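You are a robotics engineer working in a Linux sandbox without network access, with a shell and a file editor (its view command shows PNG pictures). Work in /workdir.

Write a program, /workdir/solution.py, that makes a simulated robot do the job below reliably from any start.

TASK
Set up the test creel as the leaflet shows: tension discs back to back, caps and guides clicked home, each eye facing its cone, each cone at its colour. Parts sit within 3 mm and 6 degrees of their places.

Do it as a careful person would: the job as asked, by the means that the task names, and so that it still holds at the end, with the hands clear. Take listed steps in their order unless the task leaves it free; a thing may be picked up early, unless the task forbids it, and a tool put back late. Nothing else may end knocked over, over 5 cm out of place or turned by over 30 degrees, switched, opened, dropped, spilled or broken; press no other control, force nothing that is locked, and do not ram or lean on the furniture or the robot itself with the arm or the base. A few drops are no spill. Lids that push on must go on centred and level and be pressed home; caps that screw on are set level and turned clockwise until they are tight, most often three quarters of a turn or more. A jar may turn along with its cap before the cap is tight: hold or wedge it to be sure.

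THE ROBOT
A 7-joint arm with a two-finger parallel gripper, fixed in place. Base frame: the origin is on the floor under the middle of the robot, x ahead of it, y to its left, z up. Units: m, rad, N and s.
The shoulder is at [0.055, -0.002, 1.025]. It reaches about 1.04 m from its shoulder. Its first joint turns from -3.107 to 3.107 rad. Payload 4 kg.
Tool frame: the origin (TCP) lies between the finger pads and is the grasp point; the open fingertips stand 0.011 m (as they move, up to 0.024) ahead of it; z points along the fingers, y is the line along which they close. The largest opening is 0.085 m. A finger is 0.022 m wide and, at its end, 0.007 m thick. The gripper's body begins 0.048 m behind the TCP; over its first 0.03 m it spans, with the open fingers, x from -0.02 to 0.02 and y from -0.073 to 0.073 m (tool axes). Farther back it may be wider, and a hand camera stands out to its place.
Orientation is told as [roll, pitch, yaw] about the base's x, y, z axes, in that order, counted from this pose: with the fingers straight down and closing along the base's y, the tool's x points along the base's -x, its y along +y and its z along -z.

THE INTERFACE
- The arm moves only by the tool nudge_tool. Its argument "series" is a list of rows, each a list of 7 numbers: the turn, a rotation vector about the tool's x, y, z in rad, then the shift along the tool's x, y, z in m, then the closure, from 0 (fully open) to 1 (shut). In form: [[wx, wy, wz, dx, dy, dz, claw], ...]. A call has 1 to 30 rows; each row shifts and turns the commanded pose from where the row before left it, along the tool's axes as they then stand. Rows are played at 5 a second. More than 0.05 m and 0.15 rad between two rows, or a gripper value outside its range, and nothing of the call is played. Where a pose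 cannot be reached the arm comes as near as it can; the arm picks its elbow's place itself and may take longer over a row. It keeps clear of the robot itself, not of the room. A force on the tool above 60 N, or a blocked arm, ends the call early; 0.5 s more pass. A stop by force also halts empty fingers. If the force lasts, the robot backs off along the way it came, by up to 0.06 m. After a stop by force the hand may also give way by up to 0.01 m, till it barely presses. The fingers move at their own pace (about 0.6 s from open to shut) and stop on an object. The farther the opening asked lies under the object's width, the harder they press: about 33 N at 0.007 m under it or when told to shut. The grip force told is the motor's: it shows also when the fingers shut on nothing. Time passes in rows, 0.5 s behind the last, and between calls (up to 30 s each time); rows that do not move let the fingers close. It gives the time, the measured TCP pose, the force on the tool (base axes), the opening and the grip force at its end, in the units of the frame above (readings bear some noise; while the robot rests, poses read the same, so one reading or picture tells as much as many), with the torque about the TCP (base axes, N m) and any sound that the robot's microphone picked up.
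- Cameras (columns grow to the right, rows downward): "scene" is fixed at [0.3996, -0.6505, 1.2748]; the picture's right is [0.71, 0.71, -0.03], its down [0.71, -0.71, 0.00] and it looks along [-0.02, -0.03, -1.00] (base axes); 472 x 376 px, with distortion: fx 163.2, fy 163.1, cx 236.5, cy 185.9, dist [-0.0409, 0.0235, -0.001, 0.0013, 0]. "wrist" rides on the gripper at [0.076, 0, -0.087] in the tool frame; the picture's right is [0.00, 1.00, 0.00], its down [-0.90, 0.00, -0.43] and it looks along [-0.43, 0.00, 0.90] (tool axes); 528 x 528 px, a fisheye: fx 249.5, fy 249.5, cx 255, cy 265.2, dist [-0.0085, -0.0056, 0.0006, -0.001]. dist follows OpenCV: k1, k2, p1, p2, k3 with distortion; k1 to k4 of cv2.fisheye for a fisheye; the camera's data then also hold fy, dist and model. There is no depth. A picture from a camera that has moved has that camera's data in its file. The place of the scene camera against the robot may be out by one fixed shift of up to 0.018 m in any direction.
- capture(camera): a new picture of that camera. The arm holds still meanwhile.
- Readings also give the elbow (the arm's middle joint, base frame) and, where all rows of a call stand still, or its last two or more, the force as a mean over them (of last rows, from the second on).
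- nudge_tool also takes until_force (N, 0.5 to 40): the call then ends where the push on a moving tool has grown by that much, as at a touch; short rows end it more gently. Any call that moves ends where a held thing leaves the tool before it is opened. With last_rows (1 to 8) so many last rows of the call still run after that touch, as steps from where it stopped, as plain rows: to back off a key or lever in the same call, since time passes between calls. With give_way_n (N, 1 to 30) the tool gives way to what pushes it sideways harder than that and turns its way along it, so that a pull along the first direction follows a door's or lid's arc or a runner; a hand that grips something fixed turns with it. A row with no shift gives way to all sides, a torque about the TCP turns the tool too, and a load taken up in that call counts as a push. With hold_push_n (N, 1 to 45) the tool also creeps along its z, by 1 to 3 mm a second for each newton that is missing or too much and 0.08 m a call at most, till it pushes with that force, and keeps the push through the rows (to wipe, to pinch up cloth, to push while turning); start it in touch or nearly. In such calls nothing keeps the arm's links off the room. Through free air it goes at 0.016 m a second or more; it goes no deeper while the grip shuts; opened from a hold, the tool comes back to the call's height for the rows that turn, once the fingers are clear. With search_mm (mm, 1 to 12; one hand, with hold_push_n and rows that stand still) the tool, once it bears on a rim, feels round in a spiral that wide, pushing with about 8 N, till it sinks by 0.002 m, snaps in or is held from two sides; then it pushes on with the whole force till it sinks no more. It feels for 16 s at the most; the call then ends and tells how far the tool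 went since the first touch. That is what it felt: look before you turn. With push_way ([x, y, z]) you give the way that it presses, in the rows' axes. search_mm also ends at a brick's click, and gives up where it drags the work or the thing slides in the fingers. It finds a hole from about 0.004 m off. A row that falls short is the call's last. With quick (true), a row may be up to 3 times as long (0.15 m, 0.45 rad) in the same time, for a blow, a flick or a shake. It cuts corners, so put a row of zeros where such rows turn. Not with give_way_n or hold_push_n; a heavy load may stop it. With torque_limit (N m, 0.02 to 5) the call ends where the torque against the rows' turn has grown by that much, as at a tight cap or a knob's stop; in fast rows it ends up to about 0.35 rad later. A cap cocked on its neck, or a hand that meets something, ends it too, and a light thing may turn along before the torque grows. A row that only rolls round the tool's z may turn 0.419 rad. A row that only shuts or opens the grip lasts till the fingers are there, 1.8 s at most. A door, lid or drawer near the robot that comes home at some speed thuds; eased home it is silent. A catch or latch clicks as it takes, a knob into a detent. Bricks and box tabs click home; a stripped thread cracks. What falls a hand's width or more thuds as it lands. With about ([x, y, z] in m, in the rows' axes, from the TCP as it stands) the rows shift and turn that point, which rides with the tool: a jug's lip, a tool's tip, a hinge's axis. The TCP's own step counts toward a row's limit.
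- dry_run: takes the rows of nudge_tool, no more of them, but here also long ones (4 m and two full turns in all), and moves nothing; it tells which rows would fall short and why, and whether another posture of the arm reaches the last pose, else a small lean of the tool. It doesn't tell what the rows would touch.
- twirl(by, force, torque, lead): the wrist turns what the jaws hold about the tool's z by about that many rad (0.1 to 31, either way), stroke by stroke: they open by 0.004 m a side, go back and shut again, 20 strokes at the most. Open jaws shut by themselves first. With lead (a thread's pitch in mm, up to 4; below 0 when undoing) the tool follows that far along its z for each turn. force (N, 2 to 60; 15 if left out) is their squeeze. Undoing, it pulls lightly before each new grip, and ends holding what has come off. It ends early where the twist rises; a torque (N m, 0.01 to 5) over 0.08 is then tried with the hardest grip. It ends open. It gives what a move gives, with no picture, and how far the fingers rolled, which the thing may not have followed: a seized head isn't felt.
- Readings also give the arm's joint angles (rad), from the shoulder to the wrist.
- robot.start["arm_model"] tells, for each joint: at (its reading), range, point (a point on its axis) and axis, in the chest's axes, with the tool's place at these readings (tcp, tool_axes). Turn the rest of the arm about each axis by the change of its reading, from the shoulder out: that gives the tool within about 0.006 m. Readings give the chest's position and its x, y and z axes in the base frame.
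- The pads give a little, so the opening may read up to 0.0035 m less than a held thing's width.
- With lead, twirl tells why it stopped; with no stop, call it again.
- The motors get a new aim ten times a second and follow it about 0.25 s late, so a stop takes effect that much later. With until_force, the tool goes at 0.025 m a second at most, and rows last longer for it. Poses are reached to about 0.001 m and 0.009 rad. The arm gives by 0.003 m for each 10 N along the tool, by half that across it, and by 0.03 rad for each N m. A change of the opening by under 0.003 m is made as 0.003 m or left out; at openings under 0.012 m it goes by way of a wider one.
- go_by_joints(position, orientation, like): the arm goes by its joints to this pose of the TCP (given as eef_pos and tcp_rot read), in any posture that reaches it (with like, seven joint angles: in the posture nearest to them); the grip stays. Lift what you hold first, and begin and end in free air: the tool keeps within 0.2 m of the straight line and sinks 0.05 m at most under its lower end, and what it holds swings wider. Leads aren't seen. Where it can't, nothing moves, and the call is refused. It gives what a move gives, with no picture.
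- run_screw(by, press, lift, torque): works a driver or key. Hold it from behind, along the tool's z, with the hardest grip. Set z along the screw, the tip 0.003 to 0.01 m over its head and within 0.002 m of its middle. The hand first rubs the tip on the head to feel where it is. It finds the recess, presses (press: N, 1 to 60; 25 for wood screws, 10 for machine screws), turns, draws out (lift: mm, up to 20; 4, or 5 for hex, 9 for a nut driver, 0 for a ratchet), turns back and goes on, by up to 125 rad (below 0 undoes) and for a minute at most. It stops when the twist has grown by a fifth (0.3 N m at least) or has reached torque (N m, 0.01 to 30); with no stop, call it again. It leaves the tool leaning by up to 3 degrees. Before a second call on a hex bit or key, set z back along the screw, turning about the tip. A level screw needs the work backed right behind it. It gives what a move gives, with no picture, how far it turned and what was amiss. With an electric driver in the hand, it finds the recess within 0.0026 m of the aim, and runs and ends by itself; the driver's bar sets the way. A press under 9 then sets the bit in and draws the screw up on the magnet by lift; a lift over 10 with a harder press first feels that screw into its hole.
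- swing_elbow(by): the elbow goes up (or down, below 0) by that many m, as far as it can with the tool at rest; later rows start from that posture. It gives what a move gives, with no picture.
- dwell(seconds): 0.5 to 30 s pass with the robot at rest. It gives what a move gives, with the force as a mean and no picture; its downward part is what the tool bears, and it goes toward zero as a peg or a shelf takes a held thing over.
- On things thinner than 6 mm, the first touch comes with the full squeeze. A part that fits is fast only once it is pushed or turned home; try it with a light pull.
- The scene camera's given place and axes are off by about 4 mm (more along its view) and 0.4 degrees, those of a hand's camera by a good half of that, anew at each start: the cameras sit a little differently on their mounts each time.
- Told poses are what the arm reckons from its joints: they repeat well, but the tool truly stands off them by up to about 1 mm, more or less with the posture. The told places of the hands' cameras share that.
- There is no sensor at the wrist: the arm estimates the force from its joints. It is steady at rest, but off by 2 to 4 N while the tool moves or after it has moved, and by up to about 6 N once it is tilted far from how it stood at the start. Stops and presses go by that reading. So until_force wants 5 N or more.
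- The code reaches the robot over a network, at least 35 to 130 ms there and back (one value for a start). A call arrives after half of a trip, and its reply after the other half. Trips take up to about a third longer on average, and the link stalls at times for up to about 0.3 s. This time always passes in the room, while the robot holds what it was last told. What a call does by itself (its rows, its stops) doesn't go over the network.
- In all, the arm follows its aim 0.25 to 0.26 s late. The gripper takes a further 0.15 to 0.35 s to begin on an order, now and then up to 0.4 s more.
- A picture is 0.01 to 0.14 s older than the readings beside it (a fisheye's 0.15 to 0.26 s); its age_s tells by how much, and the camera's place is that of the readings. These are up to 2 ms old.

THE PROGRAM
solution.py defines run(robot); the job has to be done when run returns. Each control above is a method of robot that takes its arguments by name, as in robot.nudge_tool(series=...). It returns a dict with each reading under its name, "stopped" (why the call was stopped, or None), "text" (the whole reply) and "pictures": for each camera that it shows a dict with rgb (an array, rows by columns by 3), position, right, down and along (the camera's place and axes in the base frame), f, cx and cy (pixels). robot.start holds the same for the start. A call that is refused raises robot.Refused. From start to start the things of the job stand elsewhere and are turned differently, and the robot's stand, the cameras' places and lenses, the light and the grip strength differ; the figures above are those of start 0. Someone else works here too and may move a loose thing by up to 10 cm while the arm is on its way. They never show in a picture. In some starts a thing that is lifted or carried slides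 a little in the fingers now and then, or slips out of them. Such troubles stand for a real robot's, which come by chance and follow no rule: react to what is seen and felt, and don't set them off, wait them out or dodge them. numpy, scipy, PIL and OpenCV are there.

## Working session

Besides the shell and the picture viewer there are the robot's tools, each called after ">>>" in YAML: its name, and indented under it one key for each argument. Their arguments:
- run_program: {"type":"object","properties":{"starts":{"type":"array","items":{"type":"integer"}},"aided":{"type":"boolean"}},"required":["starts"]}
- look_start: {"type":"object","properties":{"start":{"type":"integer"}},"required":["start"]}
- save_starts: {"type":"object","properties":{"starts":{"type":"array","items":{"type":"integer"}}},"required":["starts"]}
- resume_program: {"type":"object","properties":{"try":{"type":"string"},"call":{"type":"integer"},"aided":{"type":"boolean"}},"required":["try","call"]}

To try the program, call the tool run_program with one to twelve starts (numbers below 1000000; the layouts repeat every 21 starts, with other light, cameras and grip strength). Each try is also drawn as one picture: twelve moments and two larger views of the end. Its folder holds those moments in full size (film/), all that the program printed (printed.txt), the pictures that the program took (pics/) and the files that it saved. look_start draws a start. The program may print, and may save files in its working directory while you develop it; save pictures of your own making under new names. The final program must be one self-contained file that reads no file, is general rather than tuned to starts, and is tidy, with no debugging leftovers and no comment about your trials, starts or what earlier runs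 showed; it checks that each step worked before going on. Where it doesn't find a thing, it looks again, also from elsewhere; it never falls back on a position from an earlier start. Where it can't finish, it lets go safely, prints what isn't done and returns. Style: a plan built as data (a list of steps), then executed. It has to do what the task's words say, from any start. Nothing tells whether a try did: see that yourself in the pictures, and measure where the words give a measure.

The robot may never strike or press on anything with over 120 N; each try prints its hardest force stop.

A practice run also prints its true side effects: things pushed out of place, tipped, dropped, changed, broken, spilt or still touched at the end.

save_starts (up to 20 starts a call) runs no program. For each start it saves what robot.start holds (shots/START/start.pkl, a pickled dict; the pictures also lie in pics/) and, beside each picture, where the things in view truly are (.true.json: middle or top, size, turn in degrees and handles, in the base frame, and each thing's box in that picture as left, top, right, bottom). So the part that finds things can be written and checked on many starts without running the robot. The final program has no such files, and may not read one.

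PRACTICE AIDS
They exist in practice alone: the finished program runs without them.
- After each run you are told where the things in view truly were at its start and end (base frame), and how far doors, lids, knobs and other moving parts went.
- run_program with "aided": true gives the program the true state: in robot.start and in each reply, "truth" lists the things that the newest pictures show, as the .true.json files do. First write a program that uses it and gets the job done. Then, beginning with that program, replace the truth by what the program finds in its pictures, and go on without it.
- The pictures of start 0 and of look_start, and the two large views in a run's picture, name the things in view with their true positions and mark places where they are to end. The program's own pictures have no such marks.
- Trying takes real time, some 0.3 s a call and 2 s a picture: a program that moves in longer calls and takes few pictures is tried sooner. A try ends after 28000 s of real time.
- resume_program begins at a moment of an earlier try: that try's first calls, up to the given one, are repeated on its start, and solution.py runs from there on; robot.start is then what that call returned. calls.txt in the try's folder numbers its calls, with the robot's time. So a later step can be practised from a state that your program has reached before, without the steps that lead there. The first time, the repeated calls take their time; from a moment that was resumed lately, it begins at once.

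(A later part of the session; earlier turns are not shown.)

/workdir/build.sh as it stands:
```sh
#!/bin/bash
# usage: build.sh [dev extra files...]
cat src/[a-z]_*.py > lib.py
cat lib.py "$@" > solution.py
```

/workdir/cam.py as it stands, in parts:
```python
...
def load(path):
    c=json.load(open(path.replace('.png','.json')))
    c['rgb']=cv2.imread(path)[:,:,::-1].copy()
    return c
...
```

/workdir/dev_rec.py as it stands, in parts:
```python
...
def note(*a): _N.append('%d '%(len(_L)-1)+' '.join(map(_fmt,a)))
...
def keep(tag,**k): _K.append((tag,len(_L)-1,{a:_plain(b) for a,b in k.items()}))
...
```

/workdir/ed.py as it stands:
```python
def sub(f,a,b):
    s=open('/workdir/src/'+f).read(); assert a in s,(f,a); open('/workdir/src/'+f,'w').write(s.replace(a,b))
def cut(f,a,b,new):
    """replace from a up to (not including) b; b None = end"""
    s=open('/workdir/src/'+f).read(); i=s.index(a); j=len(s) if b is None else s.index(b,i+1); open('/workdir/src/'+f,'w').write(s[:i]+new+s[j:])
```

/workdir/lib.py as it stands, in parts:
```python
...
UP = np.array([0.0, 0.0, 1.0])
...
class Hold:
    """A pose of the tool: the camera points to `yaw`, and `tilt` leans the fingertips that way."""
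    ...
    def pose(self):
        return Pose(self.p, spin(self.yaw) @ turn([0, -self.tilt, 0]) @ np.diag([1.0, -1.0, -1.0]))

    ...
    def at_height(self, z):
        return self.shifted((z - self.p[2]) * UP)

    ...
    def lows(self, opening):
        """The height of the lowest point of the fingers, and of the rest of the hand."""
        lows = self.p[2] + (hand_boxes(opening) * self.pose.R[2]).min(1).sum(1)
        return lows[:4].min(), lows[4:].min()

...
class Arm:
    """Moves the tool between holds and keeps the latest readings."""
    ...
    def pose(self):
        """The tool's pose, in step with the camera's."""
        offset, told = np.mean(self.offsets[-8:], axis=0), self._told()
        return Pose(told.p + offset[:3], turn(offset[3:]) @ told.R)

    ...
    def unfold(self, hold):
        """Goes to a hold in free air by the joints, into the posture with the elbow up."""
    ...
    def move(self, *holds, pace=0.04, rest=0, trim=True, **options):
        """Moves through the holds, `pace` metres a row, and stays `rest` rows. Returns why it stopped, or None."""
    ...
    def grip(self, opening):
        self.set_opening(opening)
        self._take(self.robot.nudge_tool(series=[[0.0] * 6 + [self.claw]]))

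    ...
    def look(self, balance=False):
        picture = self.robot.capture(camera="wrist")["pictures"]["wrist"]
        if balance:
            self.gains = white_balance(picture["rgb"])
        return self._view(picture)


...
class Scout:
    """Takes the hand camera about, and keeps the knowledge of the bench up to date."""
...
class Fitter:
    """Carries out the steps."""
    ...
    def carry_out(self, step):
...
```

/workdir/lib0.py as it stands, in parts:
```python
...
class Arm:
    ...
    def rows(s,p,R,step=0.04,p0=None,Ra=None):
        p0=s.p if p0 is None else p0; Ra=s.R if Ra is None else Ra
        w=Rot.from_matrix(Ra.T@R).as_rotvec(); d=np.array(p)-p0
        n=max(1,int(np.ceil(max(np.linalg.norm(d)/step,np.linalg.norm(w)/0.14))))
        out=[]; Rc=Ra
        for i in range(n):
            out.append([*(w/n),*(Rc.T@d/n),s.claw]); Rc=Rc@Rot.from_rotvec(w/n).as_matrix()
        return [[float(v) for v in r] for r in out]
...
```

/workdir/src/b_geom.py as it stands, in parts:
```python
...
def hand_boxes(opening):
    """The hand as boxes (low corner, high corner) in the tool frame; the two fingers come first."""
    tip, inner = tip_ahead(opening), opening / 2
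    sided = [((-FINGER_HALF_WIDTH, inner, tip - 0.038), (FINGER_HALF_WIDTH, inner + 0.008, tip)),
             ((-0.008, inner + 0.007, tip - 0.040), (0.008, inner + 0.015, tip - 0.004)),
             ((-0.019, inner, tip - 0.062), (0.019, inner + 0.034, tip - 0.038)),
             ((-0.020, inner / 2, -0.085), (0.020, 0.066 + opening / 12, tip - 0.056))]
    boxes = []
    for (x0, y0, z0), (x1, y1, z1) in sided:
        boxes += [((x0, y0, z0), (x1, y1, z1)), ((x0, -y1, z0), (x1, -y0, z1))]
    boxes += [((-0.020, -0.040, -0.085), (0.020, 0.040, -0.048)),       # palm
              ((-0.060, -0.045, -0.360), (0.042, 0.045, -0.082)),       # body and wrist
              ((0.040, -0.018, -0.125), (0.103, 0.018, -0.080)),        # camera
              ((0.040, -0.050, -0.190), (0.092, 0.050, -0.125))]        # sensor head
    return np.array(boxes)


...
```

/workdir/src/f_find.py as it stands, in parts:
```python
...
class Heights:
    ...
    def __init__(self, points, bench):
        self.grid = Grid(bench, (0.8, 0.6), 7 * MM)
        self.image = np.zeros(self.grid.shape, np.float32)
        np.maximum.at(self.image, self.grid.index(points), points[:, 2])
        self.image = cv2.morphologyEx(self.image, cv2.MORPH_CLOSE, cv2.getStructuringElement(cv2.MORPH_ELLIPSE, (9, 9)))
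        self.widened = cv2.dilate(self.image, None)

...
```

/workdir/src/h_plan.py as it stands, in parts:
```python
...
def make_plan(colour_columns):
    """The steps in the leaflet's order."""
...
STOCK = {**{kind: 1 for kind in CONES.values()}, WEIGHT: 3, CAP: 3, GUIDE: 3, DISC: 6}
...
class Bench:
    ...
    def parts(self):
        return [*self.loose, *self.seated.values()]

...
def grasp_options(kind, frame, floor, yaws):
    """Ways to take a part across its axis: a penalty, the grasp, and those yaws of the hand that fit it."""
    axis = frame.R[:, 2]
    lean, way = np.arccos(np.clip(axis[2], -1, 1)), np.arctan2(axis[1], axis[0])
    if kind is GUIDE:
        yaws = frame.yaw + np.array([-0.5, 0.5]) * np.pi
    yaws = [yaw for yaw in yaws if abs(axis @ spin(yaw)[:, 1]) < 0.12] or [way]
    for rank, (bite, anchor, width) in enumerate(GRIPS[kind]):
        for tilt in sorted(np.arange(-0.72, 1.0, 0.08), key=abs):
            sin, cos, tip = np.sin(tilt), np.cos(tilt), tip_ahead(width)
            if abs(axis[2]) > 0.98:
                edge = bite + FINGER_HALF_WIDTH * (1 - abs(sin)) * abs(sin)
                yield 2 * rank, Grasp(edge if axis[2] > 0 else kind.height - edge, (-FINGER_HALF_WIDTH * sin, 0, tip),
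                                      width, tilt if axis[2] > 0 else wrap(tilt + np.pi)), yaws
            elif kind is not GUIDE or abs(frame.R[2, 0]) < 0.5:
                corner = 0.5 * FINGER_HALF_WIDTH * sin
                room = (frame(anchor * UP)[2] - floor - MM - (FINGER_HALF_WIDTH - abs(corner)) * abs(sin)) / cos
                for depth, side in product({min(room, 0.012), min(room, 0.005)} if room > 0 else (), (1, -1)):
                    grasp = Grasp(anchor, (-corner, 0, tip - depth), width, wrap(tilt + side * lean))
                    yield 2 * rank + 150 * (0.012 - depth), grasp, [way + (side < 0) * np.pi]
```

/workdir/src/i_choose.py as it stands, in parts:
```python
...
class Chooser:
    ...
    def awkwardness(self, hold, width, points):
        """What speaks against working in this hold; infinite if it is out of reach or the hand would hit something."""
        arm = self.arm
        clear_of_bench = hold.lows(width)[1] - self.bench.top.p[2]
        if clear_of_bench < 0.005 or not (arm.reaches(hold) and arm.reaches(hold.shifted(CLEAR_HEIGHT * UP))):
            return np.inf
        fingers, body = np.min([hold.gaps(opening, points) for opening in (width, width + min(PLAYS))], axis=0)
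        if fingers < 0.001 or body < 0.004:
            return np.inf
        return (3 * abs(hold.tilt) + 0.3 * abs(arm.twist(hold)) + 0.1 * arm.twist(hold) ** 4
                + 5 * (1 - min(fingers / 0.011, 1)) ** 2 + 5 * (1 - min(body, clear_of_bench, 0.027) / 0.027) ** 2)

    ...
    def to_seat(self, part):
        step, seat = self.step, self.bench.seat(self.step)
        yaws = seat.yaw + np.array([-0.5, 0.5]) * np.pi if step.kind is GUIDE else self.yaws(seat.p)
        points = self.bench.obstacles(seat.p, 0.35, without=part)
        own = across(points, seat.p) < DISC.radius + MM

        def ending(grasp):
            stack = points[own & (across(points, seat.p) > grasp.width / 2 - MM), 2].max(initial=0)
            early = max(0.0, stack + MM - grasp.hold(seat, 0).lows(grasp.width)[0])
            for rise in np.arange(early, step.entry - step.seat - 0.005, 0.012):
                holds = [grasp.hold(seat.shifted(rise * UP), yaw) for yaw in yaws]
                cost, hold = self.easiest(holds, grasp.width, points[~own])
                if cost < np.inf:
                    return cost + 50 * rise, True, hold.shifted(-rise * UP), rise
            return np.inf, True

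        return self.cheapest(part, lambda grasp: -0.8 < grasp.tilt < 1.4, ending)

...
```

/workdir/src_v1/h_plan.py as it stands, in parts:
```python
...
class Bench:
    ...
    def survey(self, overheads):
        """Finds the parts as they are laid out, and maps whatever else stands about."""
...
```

View /workdir/v/a.png

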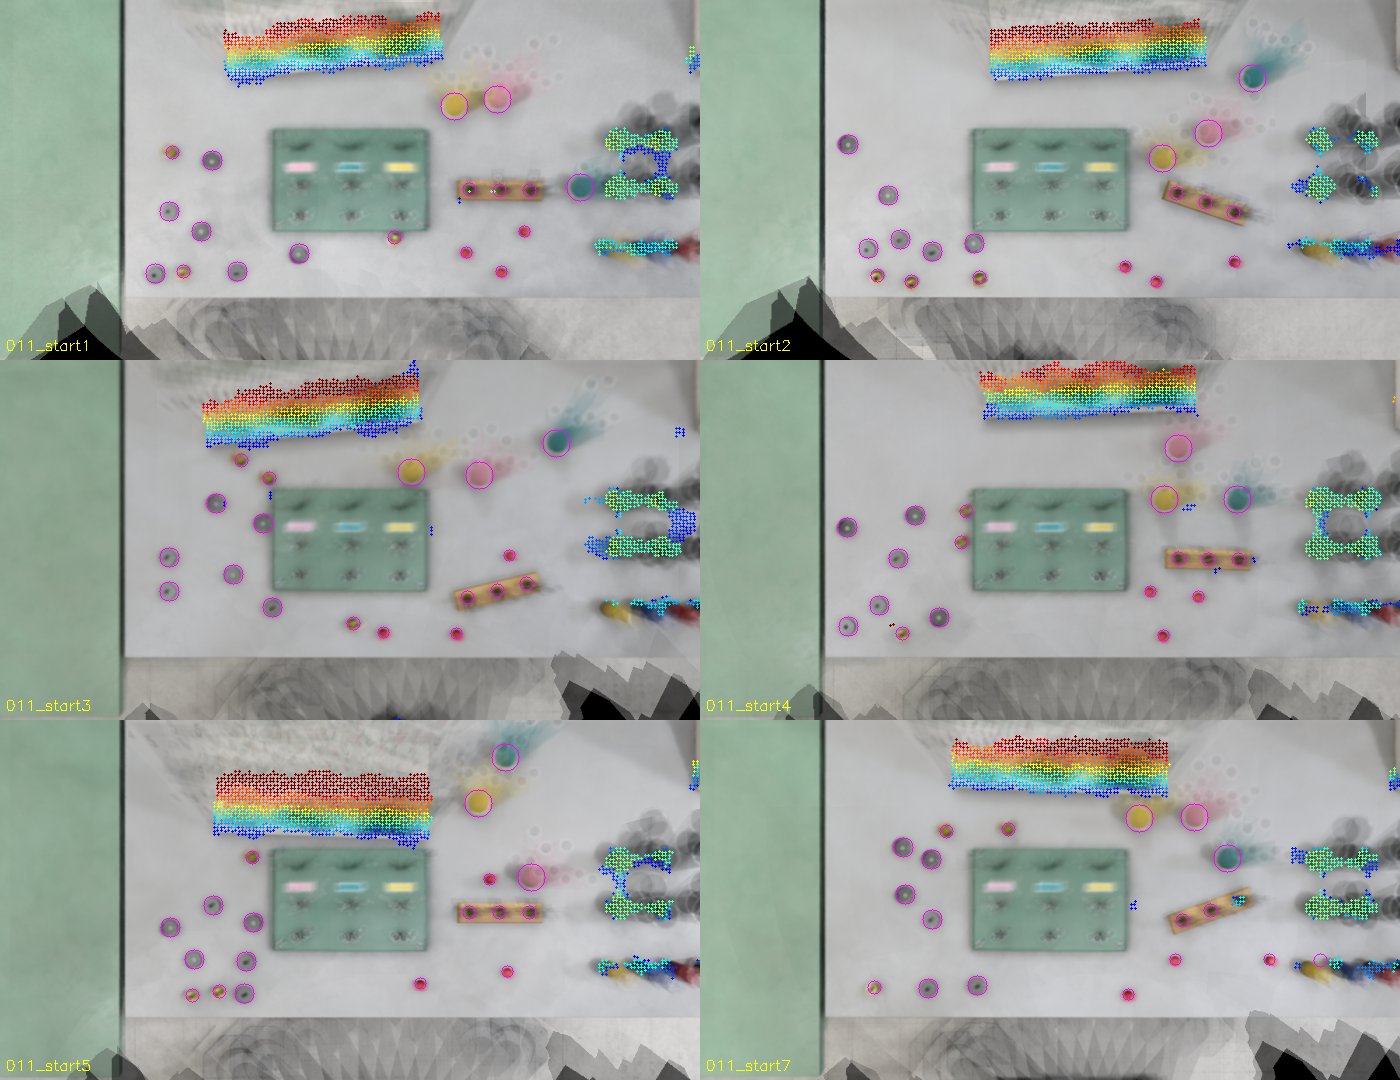

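```bash
cd /workdir && python3 - <<'E'
from ed import *
sub('f_find.py','''        self.widened = cv2''','''        patches, _ = ndimage.label(self.image, np.ones((3, 3)))
        self.image *= np.bincount(patches.ravel())[patches] >= 14          # smaller patches are mismatches
        self.widened = cv2''')
E
cat > dev_probe.py <<'E'

def run(robot):
    arm=Arm(robot)
    p=np.array([0.40,0.19,0.88]); yaw=np.pi/2
    arm.unfold(Hold(p+.1*UP,yaw)); arm.grip(.02); arm.look()
    for t in (0,1.0,1.2,1.35,1.5):
        H=Hold(p,yaw,t); arm.move(H)
        z=p[2]-min(H.lows(.02))+.74
        arm.move(H.at_height(z+.01)); s=arm.move(H.at_height(z-.04),pace=.002,until_force=5)
        print(t,np.round(np.subtract(Hold(arm.pose.p,yaw,t).lows(.02),.74)*1e3,1),bool(s),arm.force,arm.reply['wrist_torque']); arm.move(H)
    p=np.array([0.40,0.02,0.88])
    for t in (-.75,-.9):
        H=Hold(p,yaw,t); arm.move(H)
        z=p[2]-min(H.lows(.02))+.74
        arm.move(H.at_height(z+.01)); s=arm.move(H.at_height(z-.04),pace=.002,until_force=5)
        print(t,np.round(np.subtract(Hold(arm.pose.p,yaw,t).lows(.02),.74)*1e3,1),bool(s),arm.force,arm.reply['wrist_torque']); arm.move(H)
E
./build.sh dev_probe.py
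```

```text
(no output)
```

>>> run_program:
  starts: [7]
  aided: true

```text
start 7: the program ran to its end; ended at 60 s after 31 calls; force stops 0; side effects: none; picture: runs/012_start7/film.png
truly, at the start (base frame, m): tension disc middle [0.399, 0.343, 0.744], turned -87.0 degrees; tension disc middle [0.679, 0.393, 0.744], turned -175.0 degrees; tension weight middle [0.4, 0.451, 0.748], turned -112.0 degrees; pink sample cone middle [0.74, -0.19, 0.792], turned -2.0 degrees; tension disc middle [0.535, 0.335, 0.744], turned -90.0 degrees; tension disc middle [0.585, 0.389, 0.744], turned 167.0 degrees; tension weight middle [0.712, 0.306, 0.748], turned 33.0 degrees; teal sample cone middle [0.657, -0.255, 0.792], turned -110.0 degrees; tension disc middle [0.404, 0.246, 0.744], turned -68.0 degrees; tension disc middle [0.656, 0.336, 0.744], turned -89.0 degrees; tension weight middle [0.716, 0.183, 0.748], turned 13.0 degrees; yellow sample cone middle [0.737, -0.078, 0.792], turned -99.0 degrees; post cap middle [0.387, -0.057, 0.748], turned -154.0 degrees; eye guide middle [0.534, -0.165, 0.774], turned -70.0 degrees; post cap middle [0.455, -0.152, 0.748], turned -153.0 degrees; eye guide middle [0.554, -0.221, 0.774], turned -70.0 degrees
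truly, at the end (base frame, m): tension disc middle [0.399, 0.343, 0.744], turned -87.0 degrees; tension disc middle [0.679, 0.393, 0.744], turned -175.0 degrees; pink sample cone middle [0.74, -0.19, 0.792], turned -2.0 degrees; tension disc middle [0.535, 0.335, 0.744], turned -90.0 degrees; tension disc middle [0.585, 0.389, 0.744], turned 167.0 degrees; tension weight middle [0.712, 0.306, 0.748], turned 33.0 degrees; teal sample cone middle [0.657, -0.255, 0.792], turned -110.0 degrees; tension disc middle [0.656, 0.336, 0.744], turned -89.0 degrees; tension weight middle [0.716, 0.183, 0.748], turned 13.0 degrees; yellow sample cone middle [0.737, -0.078, 0.792], turned -99.0 degrees; post cap middle [0.387, -0.057, 0.748], turned -154.0 degrees; eye guide middle [0.534, -0.165, 0.774], turned -70.0 degrees; post cap middle [0.455, -0.152, 0.748], turned -153.0 degrees; eye guide middle [0.554, -0.221, 0.774], turned -70.0 degrees; post cap middle [0.455, -0.34, 0.748], turned -39.0 degrees; eye guide middle [0.574, -0.278, 0.774], turned -70.0 degrees
0 [-0.1 37.9] True [-1.4  1.2  0.3] [-0.28, -0.23, 0.06]
1.0 [ 0.2 14. ] True [0.4 1.8 1.5] [-0.37, 0.24, 0.01]
1.2 [ 0.2 -7. ] True [-1.6  0.8  4.2] [-0.71, 0.04, -0.26]
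1.35 [16.8 -7.7] True [-0.4  2.3  3.1] [-0.59, 0.1, -0.11]
1.5 [35.  -6.4] True [-0.3  2.9  5.2] [-0.89, 0.1, -0.09]
-0.75 [ 0.  13.5] True [-1.8 -1.1  0.5] [0.21, -0.24, 0.24]
-0.9 [ 0.  -7.3] True [-0.5  0.3  1.4] [0.12, 0.02, 0.1]
```

```bash
cd /workdir && python3 - <<'E'
from ed import *
sub('b_geom.py','((-0.060, -0.045, -0.360)','((-0.054, -0.045, -0.360)')
sub('b_geom.py','(0.103, 0.018, -0.080)','(0.096, 0.018, -0.080)')
sub('h_plan.py','np.arange(-0.72, 1.0, 0.08)','np.arange(-0.8, 1.1, 0.08)')
sub('i_choose.py','5 * (1 - min(body, clear_of_bench, 0.027) / 0.027) ** 2)','5 * (1 - min(body / 0.027, clear_of_bench / 0.015, 1)) ** 2)')
sub('i_choose.py','-0.8 < grasp.tilt < 1.4','-0.85 < grasp.tilt < 1.4')
E
cat > dev_drop.py <<'E'

# ---- practice only: let go of parts on the way, to rehearse the recovery
_D=dict(armed=False,rng=None)
def _wrap_drop(robot):
    _D['rng']=rng=np.random.default_rng(int(robot.start['pictures']['wrist']['rgb'][::7,::7].sum()))
    class W:
        start=robot.start; Refused=robot.Refused
        def __getattr__(s,n): return getattr(robot,n)
        def nudge_tool(s,series,**kw):
            if _D['armed'] and series[0][6]==1 and len(series)>9 and not kw:
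                _D['armed']=False
                k=int(rng.integers(3,len(series)+2)); rows=[list(r) for r in series[:k+1]]+[[0.]*6+[1.]]*(k>=len(series))
                c=float(1-(_L[-1][2]['width']+.02)/.085); rows[-1]=rows[-1][:6]+[c]
                robot.nudge_tool(series=rows[:30]) if len(rows)<=30 else robot.nudge_tool(series=rows[:29]+[rows[29][:6]+[c]])
                robot.nudge_tool(series=[[0.]*6+[c]]*2)
                r=dict(robot.nudge_tool(series=[[0.]*6+[1.]])); note('DROP',k,len(series),r['width'])
                r['stopped']='the held thing left the tool'; return r
            return robot.nudge_tool(series=series,**kw)
    return W()
def run(robot):
    scout = Scout(Arm(_wrap_drop(robot)))
    plan = make_plan(scout.survey())
    fitter = Fitter(scout)
    for step in plan:
        _D['armed']=_D['rng'].random()<DROP.get(step.kind.name.split()[-1],0)
        try:
            fitter.carry_out(step)
        except Trouble as trouble:
            print('FAILED', step.name, trouble); note('FAILED')
            STOCK[step.kind]=sum(p.kind is step.kind for p in scout.bench.parts())
_print=print
def print(*a):
    if a[0] in('FAILED','real','REFUSED'): _print(*a)
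DROP=dict(disc=.6,weight=.7,cap=.7,guide=.7,cone=.7)
ATTEMPTS=6
E
./build.sh dev_drop.py dev_rec.py; python3 -c "import solution"
```

```text
(no output)
```

>>> run_program:
  starts: [6,10,11,12]
  aided: true

```text
start 6: the program ran to its end; ended at 1887 s after 1236 calls; force stops 0; side effects: none; picture: runs/013_start6/film.png
truly, at the start (base frame, m): tension disc middle [0.686, 0.031, 0.744], turned -100.0 degrees; tension disc middle [0.752, -0.03, 0.744], turned 57.0 degrees; tension weight middle [0.758, -0.339, 0.748], turned 155.0 degrees; pink sample cone middle [0.457, -0.626, 0.792], turned -121.0 degrees; tension disc middle [0.692, -0.175, 0.744], turned -160.0 degrees; tension disc middle [0.809, -0.136, 0.744], turned -101.0 degrees; tension weight middle [0.541, -0.169, 0.748], turned 31.0 degrees; teal sample cone middle [0.334, -0.603, 0.792], turned -177.0 degrees; tension disc middle [0.69, -0.079, 0.744], turned -158.0 degrees; tension disc middle [0.585, -0.108, 0.744], turned 179.0 degrees; tension weight middle [0.602, -0.012, 0.748], turned 46.0 degrees; yellow sample cone middle [0.418, -0.548, 0.792], turned 137.0 degrees; post cap middle [0.366, -0.29, 0.748], turned -156.0 degrees; eye guide middle [0.368, -0.454, 0.774], turned -135.0 degrees; post cap middle [0.203, -0.48, 0.748], turned -78.0 degrees; eye guide middle [0.325, -0.496, 0.774], turned -135.0 degrees
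truly, at the end (base frame, m): tension disc middle [0.539, -0.328, 0.767], turned -77.0 degrees; tension weight middle [0.54, -0.328, 0.781], turned 140.0 degrees; pink sample cone middle [0.663, -0.309, 0.806], turned -61.0 degrees; tension disc middle [0.54, -0.328, 0.776], turned 82.0 degrees; tension disc middle [0.469, -0.398, 0.776], turned -138.0 degrees; tension weight middle [0.469, -0.398, 0.781], turned 55.0 degrees; teal sample cone middle [0.592, -0.38, 0.806], turned -117.0 degrees; tension disc middle [0.611, -0.257, 0.767], turned -165.0 degrees; tension disc middle [0.611, -0.257, 0.776], turned 176.0 degrees; tension weight middle [0.61, -0.256, 0.781], turned 51.0 degrees; yellow sample cone middle [0.522, -0.45, 0.806], turned -175.0 degrees; post cap middle [0.469, -0.398, 0.811], turned -41.0 degrees; eye guide middle [0.663, -0.026, 0.748], turned 162.0 degrees; post cap middle [0.61, -0.257, 0.811], turned -25.0 degrees; eye guide middle [0.569, -0.216, 0.78], turned -133.0 degrees; post cap middle [0.54, -0.327, 0.811], turned 100.0 degrees
FAILED right guide the part does not come to lie right
real 1951 cpu 154

start 10: the program ran to its end; ended at 1854 s after 1242 calls; force stops 0; side effects: none; picture: runs/013_start10/film.png
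truly, at the start (base frame, m): tension disc middle [0.579, -0.067, 0.744], turned -164.0 degrees; tension disc middle [0.674, -0.1, 0.744], turned -125.0 degrees; tension weight middle [0.593, -0.432, 0.748], turned -160.0 degrees; pink sample cone middle [0.279, -0.709, 0.792], turned -138.0 degrees; tension disc middle [0.521, -0.118, 0.744], turned -143.0 degrees; tension disc middle [0.609, -0.259, 0.744], turned 100.0 degrees; tension weight middle [0.478, -0.073, 0.748], turned -12.0 degrees; teal sample cone middle [0.223, -0.782, 0.792], turned -22.0 degrees; tension disc middle [0.373, -0.204, 0.744], turned -102.0 degrees; tension disc middle [0.484, -0.236, 0.744], turned 11.0 degrees; tension weight middle [0.534, -0.29, 0.748], turned -72.0 degrees; yellow sample cone middle [0.444, -0.583, 0.792], turned -5.0 degrees; post cap middle [0.269, -0.344, 0.748], turned 23.0 degrees; eye guide middle [0.175, -0.496, 0.774], turned -105.0 degrees; post cap middle [0.063, -0.475, 0.748], turned -20.0 degrees; eye guide middle [0.16, -0.554, 0.774], turned -105.0 degrees
truly, at the end (base frame, m): tension weight middle [0.398, -0.398, 0.781], turned 177.0 degrees; pink sample cone middle [0.279, -0.709, 0.792], turned -138.0 degrees; tension disc middle [0.469, -0.328, 0.776], turned 77.0 degrees; tension weight middle [0.468, -0.327, 0.781], turned -37.0 degrees; teal sample cone middle [0.223, -0.782, 0.792], turned -22.0 degrees; tension disc middle [0.398, -0.398, 0.776], turned -157.0 degrees; tension disc middle [0.328, -0.469, 0.776], turned -81.0 degrees; yellow sample cone middle [0.444, -0.583, 0.792], turned -5.0 degrees; post cap middle [0.327, -0.469, 0.811], turned 111.0 degrees; eye guide middle [0.175, -0.496, 0.774], turned -105.0 degrees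; post cap middle [0.469, -0.327, 0.811], turned 34.0 degrees; eye guide middle [0.16, -0.554, 0.774], turned -105.0 degrees; post cap middle [0.398, -0.398, 0.811], turned 70.0 degrees; eye guide middle [0.145, -0.612, 0.774], turned -105.0 degrees
FAILED left guide the arm does not get there
FAILED middle guide the arm does not get there
FAILED right guide the arm does not get there
FAILED yellow cone the arm does not get there
FAILED teal cone the arm does not get there
FAILED pink cone the arm does not get there
real 1935 cpu 200

start 11: the program ran to its end; ended at 1055 s after 732 calls; force stops 0; side effects: none; picture: runs/013_start11/film.png
truly, at the start (base frame, m): tension disc middle [0.574, 0.013, 0.744], turned -135.0 degrees; tension disc middle [0.742, -0.187, 0.744], turned -162.0 degrees; tension weight middle [0.423, -0.217, 0.748], turned 111.0 degrees; pink sample cone middle [0.337, -0.679, 0.792], turned -6.0 degrees; tension disc middle [0.484, -0.06, 0.744], turned -153.0 degrees; tension disc middle [0.629, -0.258, 0.744], turned -171.0 degrees; tension weight middle [0.68, -0.171, 0.748], turned 4.0 degrees; teal sample cone middle [0.285, -0.779, 0.792], turned 57.0 degrees; tension disc middle [0.491, -0.138, 0.744], turned -145.0 degrees; tension disc middle [0.569, -0.178, 0.744], turned 172.0 degrees; tension weight middle [0.653, -0.311, 0.748], turned -16.0 degrees; yellow sample cone middle [0.401, -0.626, 0.792], turned -125.0 degrees; post cap middle [0.201, -0.505, 0.748], turned -165.0 degrees; eye guide middle [0.247, -0.542, 0.774], turned -134.0 degrees; post cap middle [0.192, -0.387, 0.748], turned -104.0 degrees; eye guide middle [0.205, -0.586, 0.774], turned -134.0 degrees
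truly, at the end (base frame, m): tension disc middle [0.504, -0.293, 0.776], turned 179.0 degrees; tension disc middle [0.742, -0.187, 0.744], turned -162.0 degrees; tension weight middle [0.423, -0.217, 0.748], turned 111.0 degrees; pink sample cone middle [0.337, -0.679, 0.792], turned -6.0 degrees; tension disc middle [0.505, -0.293, 0.767], turned -179.0 degrees; tension disc middle [0.363, -0.434, 0.767], turned 152.0 degrees; tension weight middle [0.68, -0.171, 0.748], turned 4.0 degrees; teal sample cone middle [0.285, -0.779, 0.792], turned 57.0 degrees; tension disc middle [0.433, -0.363, 0.767], turned -170.0 degrees; tension disc middle [0.45, -0.28, 0.758], turned 118.0 degrees; tension weight middle [0.653, -0.311, 0.748], turned -16.0 degrees; yellow sample cone middle [0.401, -0.626, 0.792], turned -125.0 degrees; post cap middle [0.201, -0.505, 0.748], turned -165.0 degrees; eye guide middle [0.247, -0.542, 0.774], turned -134.0 degrees; post cap middle [0.192, -0.387, 0.748], turned -104.0 degrees; eye guide middle [0.205, -0.586, 0.774], turned -134.0 degrees
FAILED middle upper disc the arm does not get there
FAILED right upper disc the arm does not get there
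FAILED left weight the arm does not get there
FAILED middle weight the arm does not get there
FAILED right weight the arm does not get there
FAILED left cap the arm does not get there
FAILED middle cap the arm does not get there
FAILED right cap the arm does not get there
FAILED left guide the arm does not get there
FAILED middle guide the arm does not get there
FAILED right guide the arm does not get there
FAILED yellow cone the arm does not get there
FAILED teal cone the arm does not get there
FAILED pink cone the arm does not get there
real 1097 cpu 134

start 12: the program ran to its end; ended at 2439 s after 1656 calls; force stops 0; side effects: none; picture: runs/013_start12/film.png
truly, at the start (base frame, m): tension disc middle [0.612, -0.11, 0.744], turned -115.0 degrees; tension disc middle [0.671, -0.136, 0.744], turned -148.0 degrees; tension weight middle [0.615, -0.186, 0.748], turned 36.0 degrees; pink sample cone middle [0.29, -0.688, 0.792], turned -42.0 degrees; tension disc middle [0.531, -0.105, 0.744], turned -131.0 degrees; tension disc middle [0.656, -0.381, 0.744], turned -56.0 degrees; tension weight middle [0.458, -0.173, 0.748], turned -112.0 degrees; teal sample cone middle [0.438, -0.779, 0.792], turned -144.0 degrees; tension disc middle [0.541, -0.199, 0.744], turned -156.0 degrees; tension disc middle [0.633, -0.284, 0.744], turned 139.0 degrees; tension weight middle [0.71, -0.289, 0.748], turned 176.0 degrees; yellow sample cone middle [0.383, -0.699, 0.792], turned -150.0 degrees; post cap middle [0.116, -0.615, 0.748], turned 115.0 degrees; eye guide middle [0.244, -0.576, 0.774], turned -124.0 degrees; post cap middle [0.126, -0.528, 0.748], turned 72.0 degrees; eye guide middle [0.211, -0.626, 0.774], turned -124.0 degrees
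truly, at the end (base frame, m): tension disc middle [0.363, -0.505, 0.767], turned -162.0 degrees; tension disc middle [0.503, -0.363, 0.776], turned 166.0 degrees; tension weight middle [0.433, -0.434, 0.781], turned 5.0 degrees; pink sample cone middle [0.285, -0.7, 0.759], turned -87.0 degrees; tension disc middle [0.504, -0.363, 0.767], turned -96.0 degrees; tension disc middle [0.362, -0.504, 0.776], turned -79.0 degrees; tension weight middle [0.504, -0.363, 0.781], turned -140.0 degrees; teal sample cone middle [0.486, -0.487, 0.806], turned -120.0 degrees; tension disc middle [0.433, -0.434, 0.776], turned 68.0 degrees; tension weight middle [0.362, -0.504, 0.781], turned 142.0 degrees; yellow sample cone middle [0.416, -0.557, 0.806], turned -150.0 degrees; post cap middle [0.433, -0.434, 0.811], turned 124.0 degrees; eye guide middle [0.463, -0.322, 0.78], turned -135.0 degrees; post cap middle [0.504, -0.363, 0.811], turned 106.0 degrees; eye guide middle [0.294, -0.435, 0.754], turned -135.0 degrees; eye guide middle [0.392, -0.393, 0.78], turned -135.0 degrees
FAILED right cap no post cap is to be had
FAILED right guide no eye guide is to be had
FAILED pink cone no pink cone is to be had
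real 2555 cpu 278
```

```bash
cd /workdir && cat > sm.py <<'E'
"""compact story of each step with trouble"""
import pickle,glob,sys,re,numpy as np
def things(r):
    t=r.get('truth',[]); return t['things'] if isinstance(t,dict) else t
SH={'slipped':'slip','no longer':'NOTTHERE','met something':'MET','did not close':'NOGRIP','not to be seen':'UNSEEN','did not stay':'NOSTAY','get there':'NOREACH','go on':'NOGO','to be had':'NONE','click':'NOCLICK','face its':'YAW'}
only=[a[2:] for a in sys.argv[1:] if a.startswith('k=')]
for f in sorted(sum([glob.glob(a+'/log.pkl') for a in sys.argv[1:]],[])):
    f=f[:-8]; log=pickle.load(open(f+'/log.pkl','rb')); K=pickle.load(open(f+'/keep.pkl','rb')); p,R=K[0][2]['board']; print('#',f); cur=[]; bad=False
    def flush():
        if bad and (not only or any(o in cur[0] for o in only)): print(re.sub(r'( \d+NOREACH)( \d+NOREACH)+',r'\1..',' '.join(cur)))
    for l in open(f+'/notes.txt'):
        w=l.replace('[',' ').replace(']',' ').split()
        if len(w)<2 or not w[0].isdigit(): continue
        i=int(w[0])
        if w[1]=='board' and w[-1]!='18': print('only',w[-1])
        if w[1]=='==': flush(); cur=[' '.join(w[2:])+':']; bad=False
        if w[1]=='DROP': cur.append('D')
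        if w[1]=='TROUBLE': bad=True; cur.append(w[0]+next((v for k,v in SH.items() if k in l),l[8:70]))
        if w[1]=='inspect':
            bad=True; m=np.array(w[-5:-2],float)/1e3; T=[t for j in range(i-9,i+1) for t in things(log[j][2]) if w[3] in t['name']]; t=min(T,key=lambda t:np.linalg.norm(t['centre']-m),default=None); b=(m-p)@R*1e3
            cur.append('%d(%d,%d,%d %s° %s|%s)'%(i,*b,w[-2],w[-1][1:],'e%.0f %s°'%(np.linalg.norm(t['centre']-m)*1e3,t.get('tilt')) if t else '?'))
        if w[1]=='choice' and (bad or float(w[3])>8): bad=True; cur.append('%s%.0f[%.1f/%.1f]'%('S' if w[2]=='True' else 'M',float(w[3]),float(w[5]),float(w[6])))
        if w[1]=='SEARCH': bad=True; cur.append('feel%.0f'%np.hypot(float(w[2]),float(w[3])))
        if w[1]=='gone': cur.append('gone-'+w[3])
        if w[1]=='seated' and bad: cur.append('seat%s%s'%(w[6][1:],'*'*(w[7]!='1')))
        if w[1]=='FAILED': cur.append('FAILED')
    flush()
E
python3 sm.py runs/013_* | grep -v '^[a-z ]*: [0-9]*NOREACH' | cut -c1-700
```

```text
# runs/013_start10
only 16
73(-198,-229,0 87° .26|e312 0°) 84(-256,-222,0 82° .25|e295 0°) 95(-602,-74,19 0° .06|e354 0°) 106(-40,-247,19 0° .25|e396 0°)
left lower disc: D 117slip 139(55,28,6 94° .11|e293 0°) 150(82,284,20 0° .16|e360 0°) 161(26,267,20 0° .06|e303 0°) 172(-93,71,16 51° .11|e137 0°) 183(59,30,4 0° .51|e1 0°) M8[0.0/0.0] 205(299,19,-10 0° .60|e1 0°) S0[-0.0/-0.0] seat.32
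left upper disc: D 228slip 250(357,14,19 0° .15|e591 0°) 261(247,226,18 0° .02|e492 0°) 272(154,25,34 0° .08|e390 0°) 283(152,-75,19 0° .04|e419 0°) 294(456,-32,3 51° .24|e697 0°) 305(350,25,-9 0° .62|e1 0°) S2[-0.0/-0.0] seat.14
middle lower disc: D 329slip 351(41,232,19 0° .11|e300 0°) 362(42,37,9 95° .06|e278 0°) 373(-109,-99,19 0° .15|e233 0°) 384(109,9,13 99° .09|e349 0°) 395(45,43,3 180° .64|e1 180°) S7[0.2/0.2] seat.40
right lower disc: 433(339,58,-10 0° .59|e1 0°) M3[0.0/0.0] 455(259,19,-10 0° .60|e1 0°) M13[-0.8/1.2] 477(344,12,-9 0° .00|e36 180°) 477NOSTAY 499(351,50,-7 81° .18|e582 0°) 510(235,231,20 0° .05|e482 0°) 521(157,59,1 54° .15|e388 0°) 532(454,-19,3 53° .24|e694 0°) 543(355,46,-11 180° .61|e1 180°) S0[-0.0/-0.0] seat.31
left weight: D 599slip 621(112,51,8 0° .73|e1 0°) 632(82,252,20 0° .13|e345 0°) 643(-5,7,33 0° .06|e241 0°) 654(-92,10,34 0° .05|e164 0°) 665(-103,58,17 131° .11|e132 0°) S5[0.1/0.1] seat.45
right weight: D 707slip 729(83,57,8 0° .68|e1 0°) 740(43,232,19 0° .12|e301 0°) 751(5,287,0 83° .17|e299 0°) 762(-98,5,17 52° .10|e161 0°) 773(-105,7,33 0° .08|e154 0°) S8[0.4/0.4] seat.53
middle cap: D 825slip 847(-19,38,9 87° .63|e1 89°) 858(-33,270,20 0° .16|e257 0°) 869(-120,-97,21 0° .09|e226 0°) 880(-12,21,12 70° .10|e230 0°) 891(139,-97,34 0° .02|e418 0°) M11[0.3/0.3] 914(338,19,-5 0° .60|e1 89°) S0[-0.0/-0.0] 922slip 944(178,34,-5 0° .59|e2 90°) 955(57,295,19 0° .06|e345 0°) 966(116,271,19 0° .09|e384 0°) 977(-27,11,34 0° .02|e220 0°) S0[-0.0/-0.0] seat.62
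right cap: D 1007slip 1029(-26,11,7 0° .51|e2 89°) 1040(5,250,19 0° .11|e277 0°) 1051(-23,23,33 0° .04|e219 0°) 1062(-6,-62,19 0° .08|e275 0°) 1073(86,9,33 0° .08|e328 0°) M14[0.6/0.6] 1096(338,18,-5 0° .57|e2 89°) S0[-0.0/-0.0] 1102NOGRIP 1124(339,20,-4 88° .63|e1 89°) 1135(113,2,14 99° .10|e355 0°) 1146(234,238,19 0° .03|e482 0°) 1157(158,-14,20 0° .03|e404 0°) 1168(156,-80,20 0° .05|e425 0°) 1179(454,-37,20 0° .19|e697 0°) S7[1.0/-0.6] seat.67 seat.64
# runs/013_start11
only 17
73(-190,-250,-3 86° .20|e277 0°) 84(-279,237,19 0° .01|e222 0°) 95(-556,138,-1 67° .18|e268 0°)
left lower disc: 106slip seat.03* 139(132,-4,9 80° .16|e391 0°) 150(66,217,19 0° .06|e382 0°) 161(-93,70,16 54° .11|e173 0°) 172(133,-11,4 0° .54|e1 0°) M10[0.0/0.0] 194(340,59,-10 0° .60|e1 0°) S0[-0.0/-0.0] seat.30
left upper disc: D 218slip 240(107,250,19 0° .06|e433 0°) 251(200,25,20 0° .11|e458 0°) 262(60,264,19 0° .08|e403 0°) 273(194,37,-10 0° .51|e1 0°) S0[-0.0/-0.0] seat.28
middle lower disc: D 297slip 319(35,238,20 0° .07|?) 330(-17,263,19 0° .08|?) 341(41,59,5 94° .08|?) 352(49,59,3 180° .62|?) S5[0.1/0.1] seat.38
right lower disc: 391(340,60,-9 0° .61|e1 0°) M3[0.0/0.0] 413(339,60,-10 0° .60|e1 0°) M13[-0.8/1.2] 436(349,59,-9 0° .01|e31 0°) 436NOSTAY 458(359,18,19 0° .13|e617 0°) 469(232,232,19 0° .03|e535 0°) 480(348,28,-10 0° .60|e1 0°) M13[-0.8/1.2] 502(338,64,1 74° .08|e28 180°) 502NOSTAY 524(119,16,33 0° .05|e377 0°) 535(341,94,20 0° .06|e604 0°) 546(222,245,-2 81° .08|e532 0°) 557(331,89,-10 180° .66|e1 180°) S0[-0.0/-0.0] seat.37
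middle upper disc: D 583slip 605(39,269,20 0° .12|e390 0°) 616(-6,285,19 0° .08|e367 0°) 627(67,64,8 76° .12|e328 0°) 638(59,231,19 0° .11|e383 0°) 649(69,58,3 0° .50|e2 0°) S6[0.1/0.1] 650NOREACH S6[0.1/0.1] 651NOREACH S6[0.1/0.1] 652NOREACH S6[0.1/0.1] 653NOREACH S6[0.1/0.1] 654NOREACH FAILED
# runs/013_start12
only 17
73(-107,-161,19 0° .21|e243 0°) 84(119,-212,20 0° .26|e438 0°) 95(-626,-61,19 0° .13|e288 0°)
left lower disc: D 107slip 129(85,283,20 0° .09|e399 0°) 140(128,23,9 80° .12|e363 0°) 151(38,273,20 0° .10|e356 0°) 162(135,27,4 180° .64|e1 180°) S6[-0.0/-0.0] seat.24
left upper disc: 177NOTTHERE 199(186,-10,-2 70° .17|?) 210(110,8,10 86° .13|?) 221(457,193,19 0° .05|?) 232(73,-197,8 129° .18|?) 243(190,-14,-10 0° .51|?) S0[-0.0/-0.0] seat.27
middle lower disc: D 268slip seat.35*
right lower disc: D 291slip 313(263,268,19 0° .02|e545 0°) 324(222,266,19 0° .06|e507 0°) 335(196,-10,-2 61° .16|e435 0°) 346(455,38,19 0° .15|e690 0°) 357(216,5,-9 0° .02|e31 0°) 368(166,21,12 61° .22|e49 0°) 379(165,-66,12 61° .21|e56 0°) 390(357,118,-9 180° .62|e1 180°) S0[-0.0/-0.0] seat.27
right upper disc: D 436slip 458(125,-35,10 86° .15|e369 0°) 469(-108,62,17 130° .12|e127 0°) 480(-6,16,12 69° .17|e230 0°) 491(-63,-1,4 0° .00|e40 180°) 502(130,-29,4 0° .46|e1 0°) S6[0.1/0.1] seat.23
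left weight: D 527slip seat.55*
right cap: D 619slip seat.00* 652(-113,47,9 91° .67|e2 89°) 663(-58,235,19 0° .10|e259 0°) 674(89,7,15 101° .11|e326 0°) 685(117,-58,35 0° .08|e367 0°) 685NONE 749(69,9,34 0° .04|e306 0°) 760(-125,18,32 0° .05|e113 0°) 771(106,23,10 84° .11|e341 0°) 782(-351,21,20 0° .67|e60 0°) 782NONE 835NONE 888NONE 941NONE FAILED
left guide: D 954slip 976(-73,295,19 0° .05|e173 0°) 987(-77,121,18 0° .45|e9 0°) S0[-0.0/-0.0] feel6 seat.70
middle guide: D 1011slip 1033(-99,108,0 60° .59|e1 63°) S1[0.1/0.1] seat.73
right guide: 1050NONE 1103NONE 1156NONE 1209NONE 1262NONE 1315NONE FAILED
yellow cone: D 1327slip 1349(-137,-85,52 0° .62|e1 0°) S1[0.2/0.2] seat.60
teal cone: D 1373slip 1395(-192,-66,38 0° .40|e1 0°) S1[0.2/0.2] seat.35
pink cone: D 1422slip 1444(-293,-71,5 95° .64|e1 96°) 1444NONE 1497NONE 1550NONE 1603NONE 1656NONE FAILED
# runs/013_start6
left lower disc: D 74slip 96(199,-7,-8 180° .41|e5 162°) S0[-0.0/-0.0] seat.28
middle lower disc: D 138slip seat.04* gone-disc 171(102,202,-10 0° .56|e1 0°) 182(193,-10,-9 0° .04|e13 124°) 193(235,176,-9 0° .02|e135 0°) 204(83,8,4 0° .05|e19 180°) 268(198,-10,-9 0° .09|e11 124°) 279(106,181,5 86° .10|e26 0°) 290(86,12,4 0° .04|e16 180°) M4[0.0/0.0] 312(219,101,-10 0° .59|e2 0°) 312NOSTAY 334(198,-11,2 127° .35|e1 124°) S8[0.2/1.2] seat.32
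right lower disc: 373(220,99,-10 0° .59|e1 0°) M4[0.0/0.0] 397(220,99,-10 0° .61|e1 0°) M4[0.0/0.0] 419(221,99,-10 0° .46|e1 0°) M13[-0.8/1.2] 421NOTTHERE 443(37,19,4 0° .01|e40 180°) 454(221,0,-10 0° .17|e3 0°) 465(56,5,4 0° .00|e45 180°) 476(218,2,-10 0° .58|e1 0°) M14[-0.8/1.2] 498(335,58,3 68° .08|e31 180°) 498NOSTAY 520(308,69,-10 180° .64|e1 180°) S0[-0.0/-0.0] seat.32
middle upper disc: D 547slip 569(135,78,3 0° .48|e1 0°) S6[-0.1/-0.1] seat.32
right upper disc: D 594slip seat.11* 627(-75,45,3 0° .51|?) S7[0.2/0.2] seat.32
left weight: D 651slip 673(148,63,8 0° .73|?) S3[-0.0/-0.0] seat.47
middle weight: D 698slip 720(68,231,-3 90° .70|?) S3[0.3/0.3] seat.57
right weight: D 743slip 765(-75,71,10 90° .64|?) M12[0.3/0.3] 787(340,59,-3 90° .66|?) S8[1.0/-0.5] seat.55
middle cap: D 834slip 856(-110,154,-4 90° .69|e1 90°) S1[-0.0/-0.0] seat.64
right cap: D 884slip 906(-19,38,9 90° .62|e1 90°) M16[0.6/0.6] 929(339,59,-4 91° .70|e1 90°) S7[1.0/-0.6] seat.64 seat.68
left guide: D 965slip seat.12* 998(16,242,19 0° .07|e189 99°) 1009(-23,294,19 0° .10|e250 99°) 1020(178,149,-5 99° .63|e1 99°) S2[-0.0/-0.0] seat.62
right guide: 1077(339,100,-5 97° .60|e2 99°) M4[0.0/0.0] 1099(300,140,-6 99° .62|e1 99°) M4[0.0/0.0] 1123(301,139,-5 99° .61|e1 99°) M4[0.0/0.0] 1147(300,140,-6 99° .61|e1 99°) M4[0.0/0.0] 1169(301,140,-5 98° .63|e1 99°) M4[0.0/0.0] 1192(300,138,-6 99° .63|e1 99°) FAILED
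```

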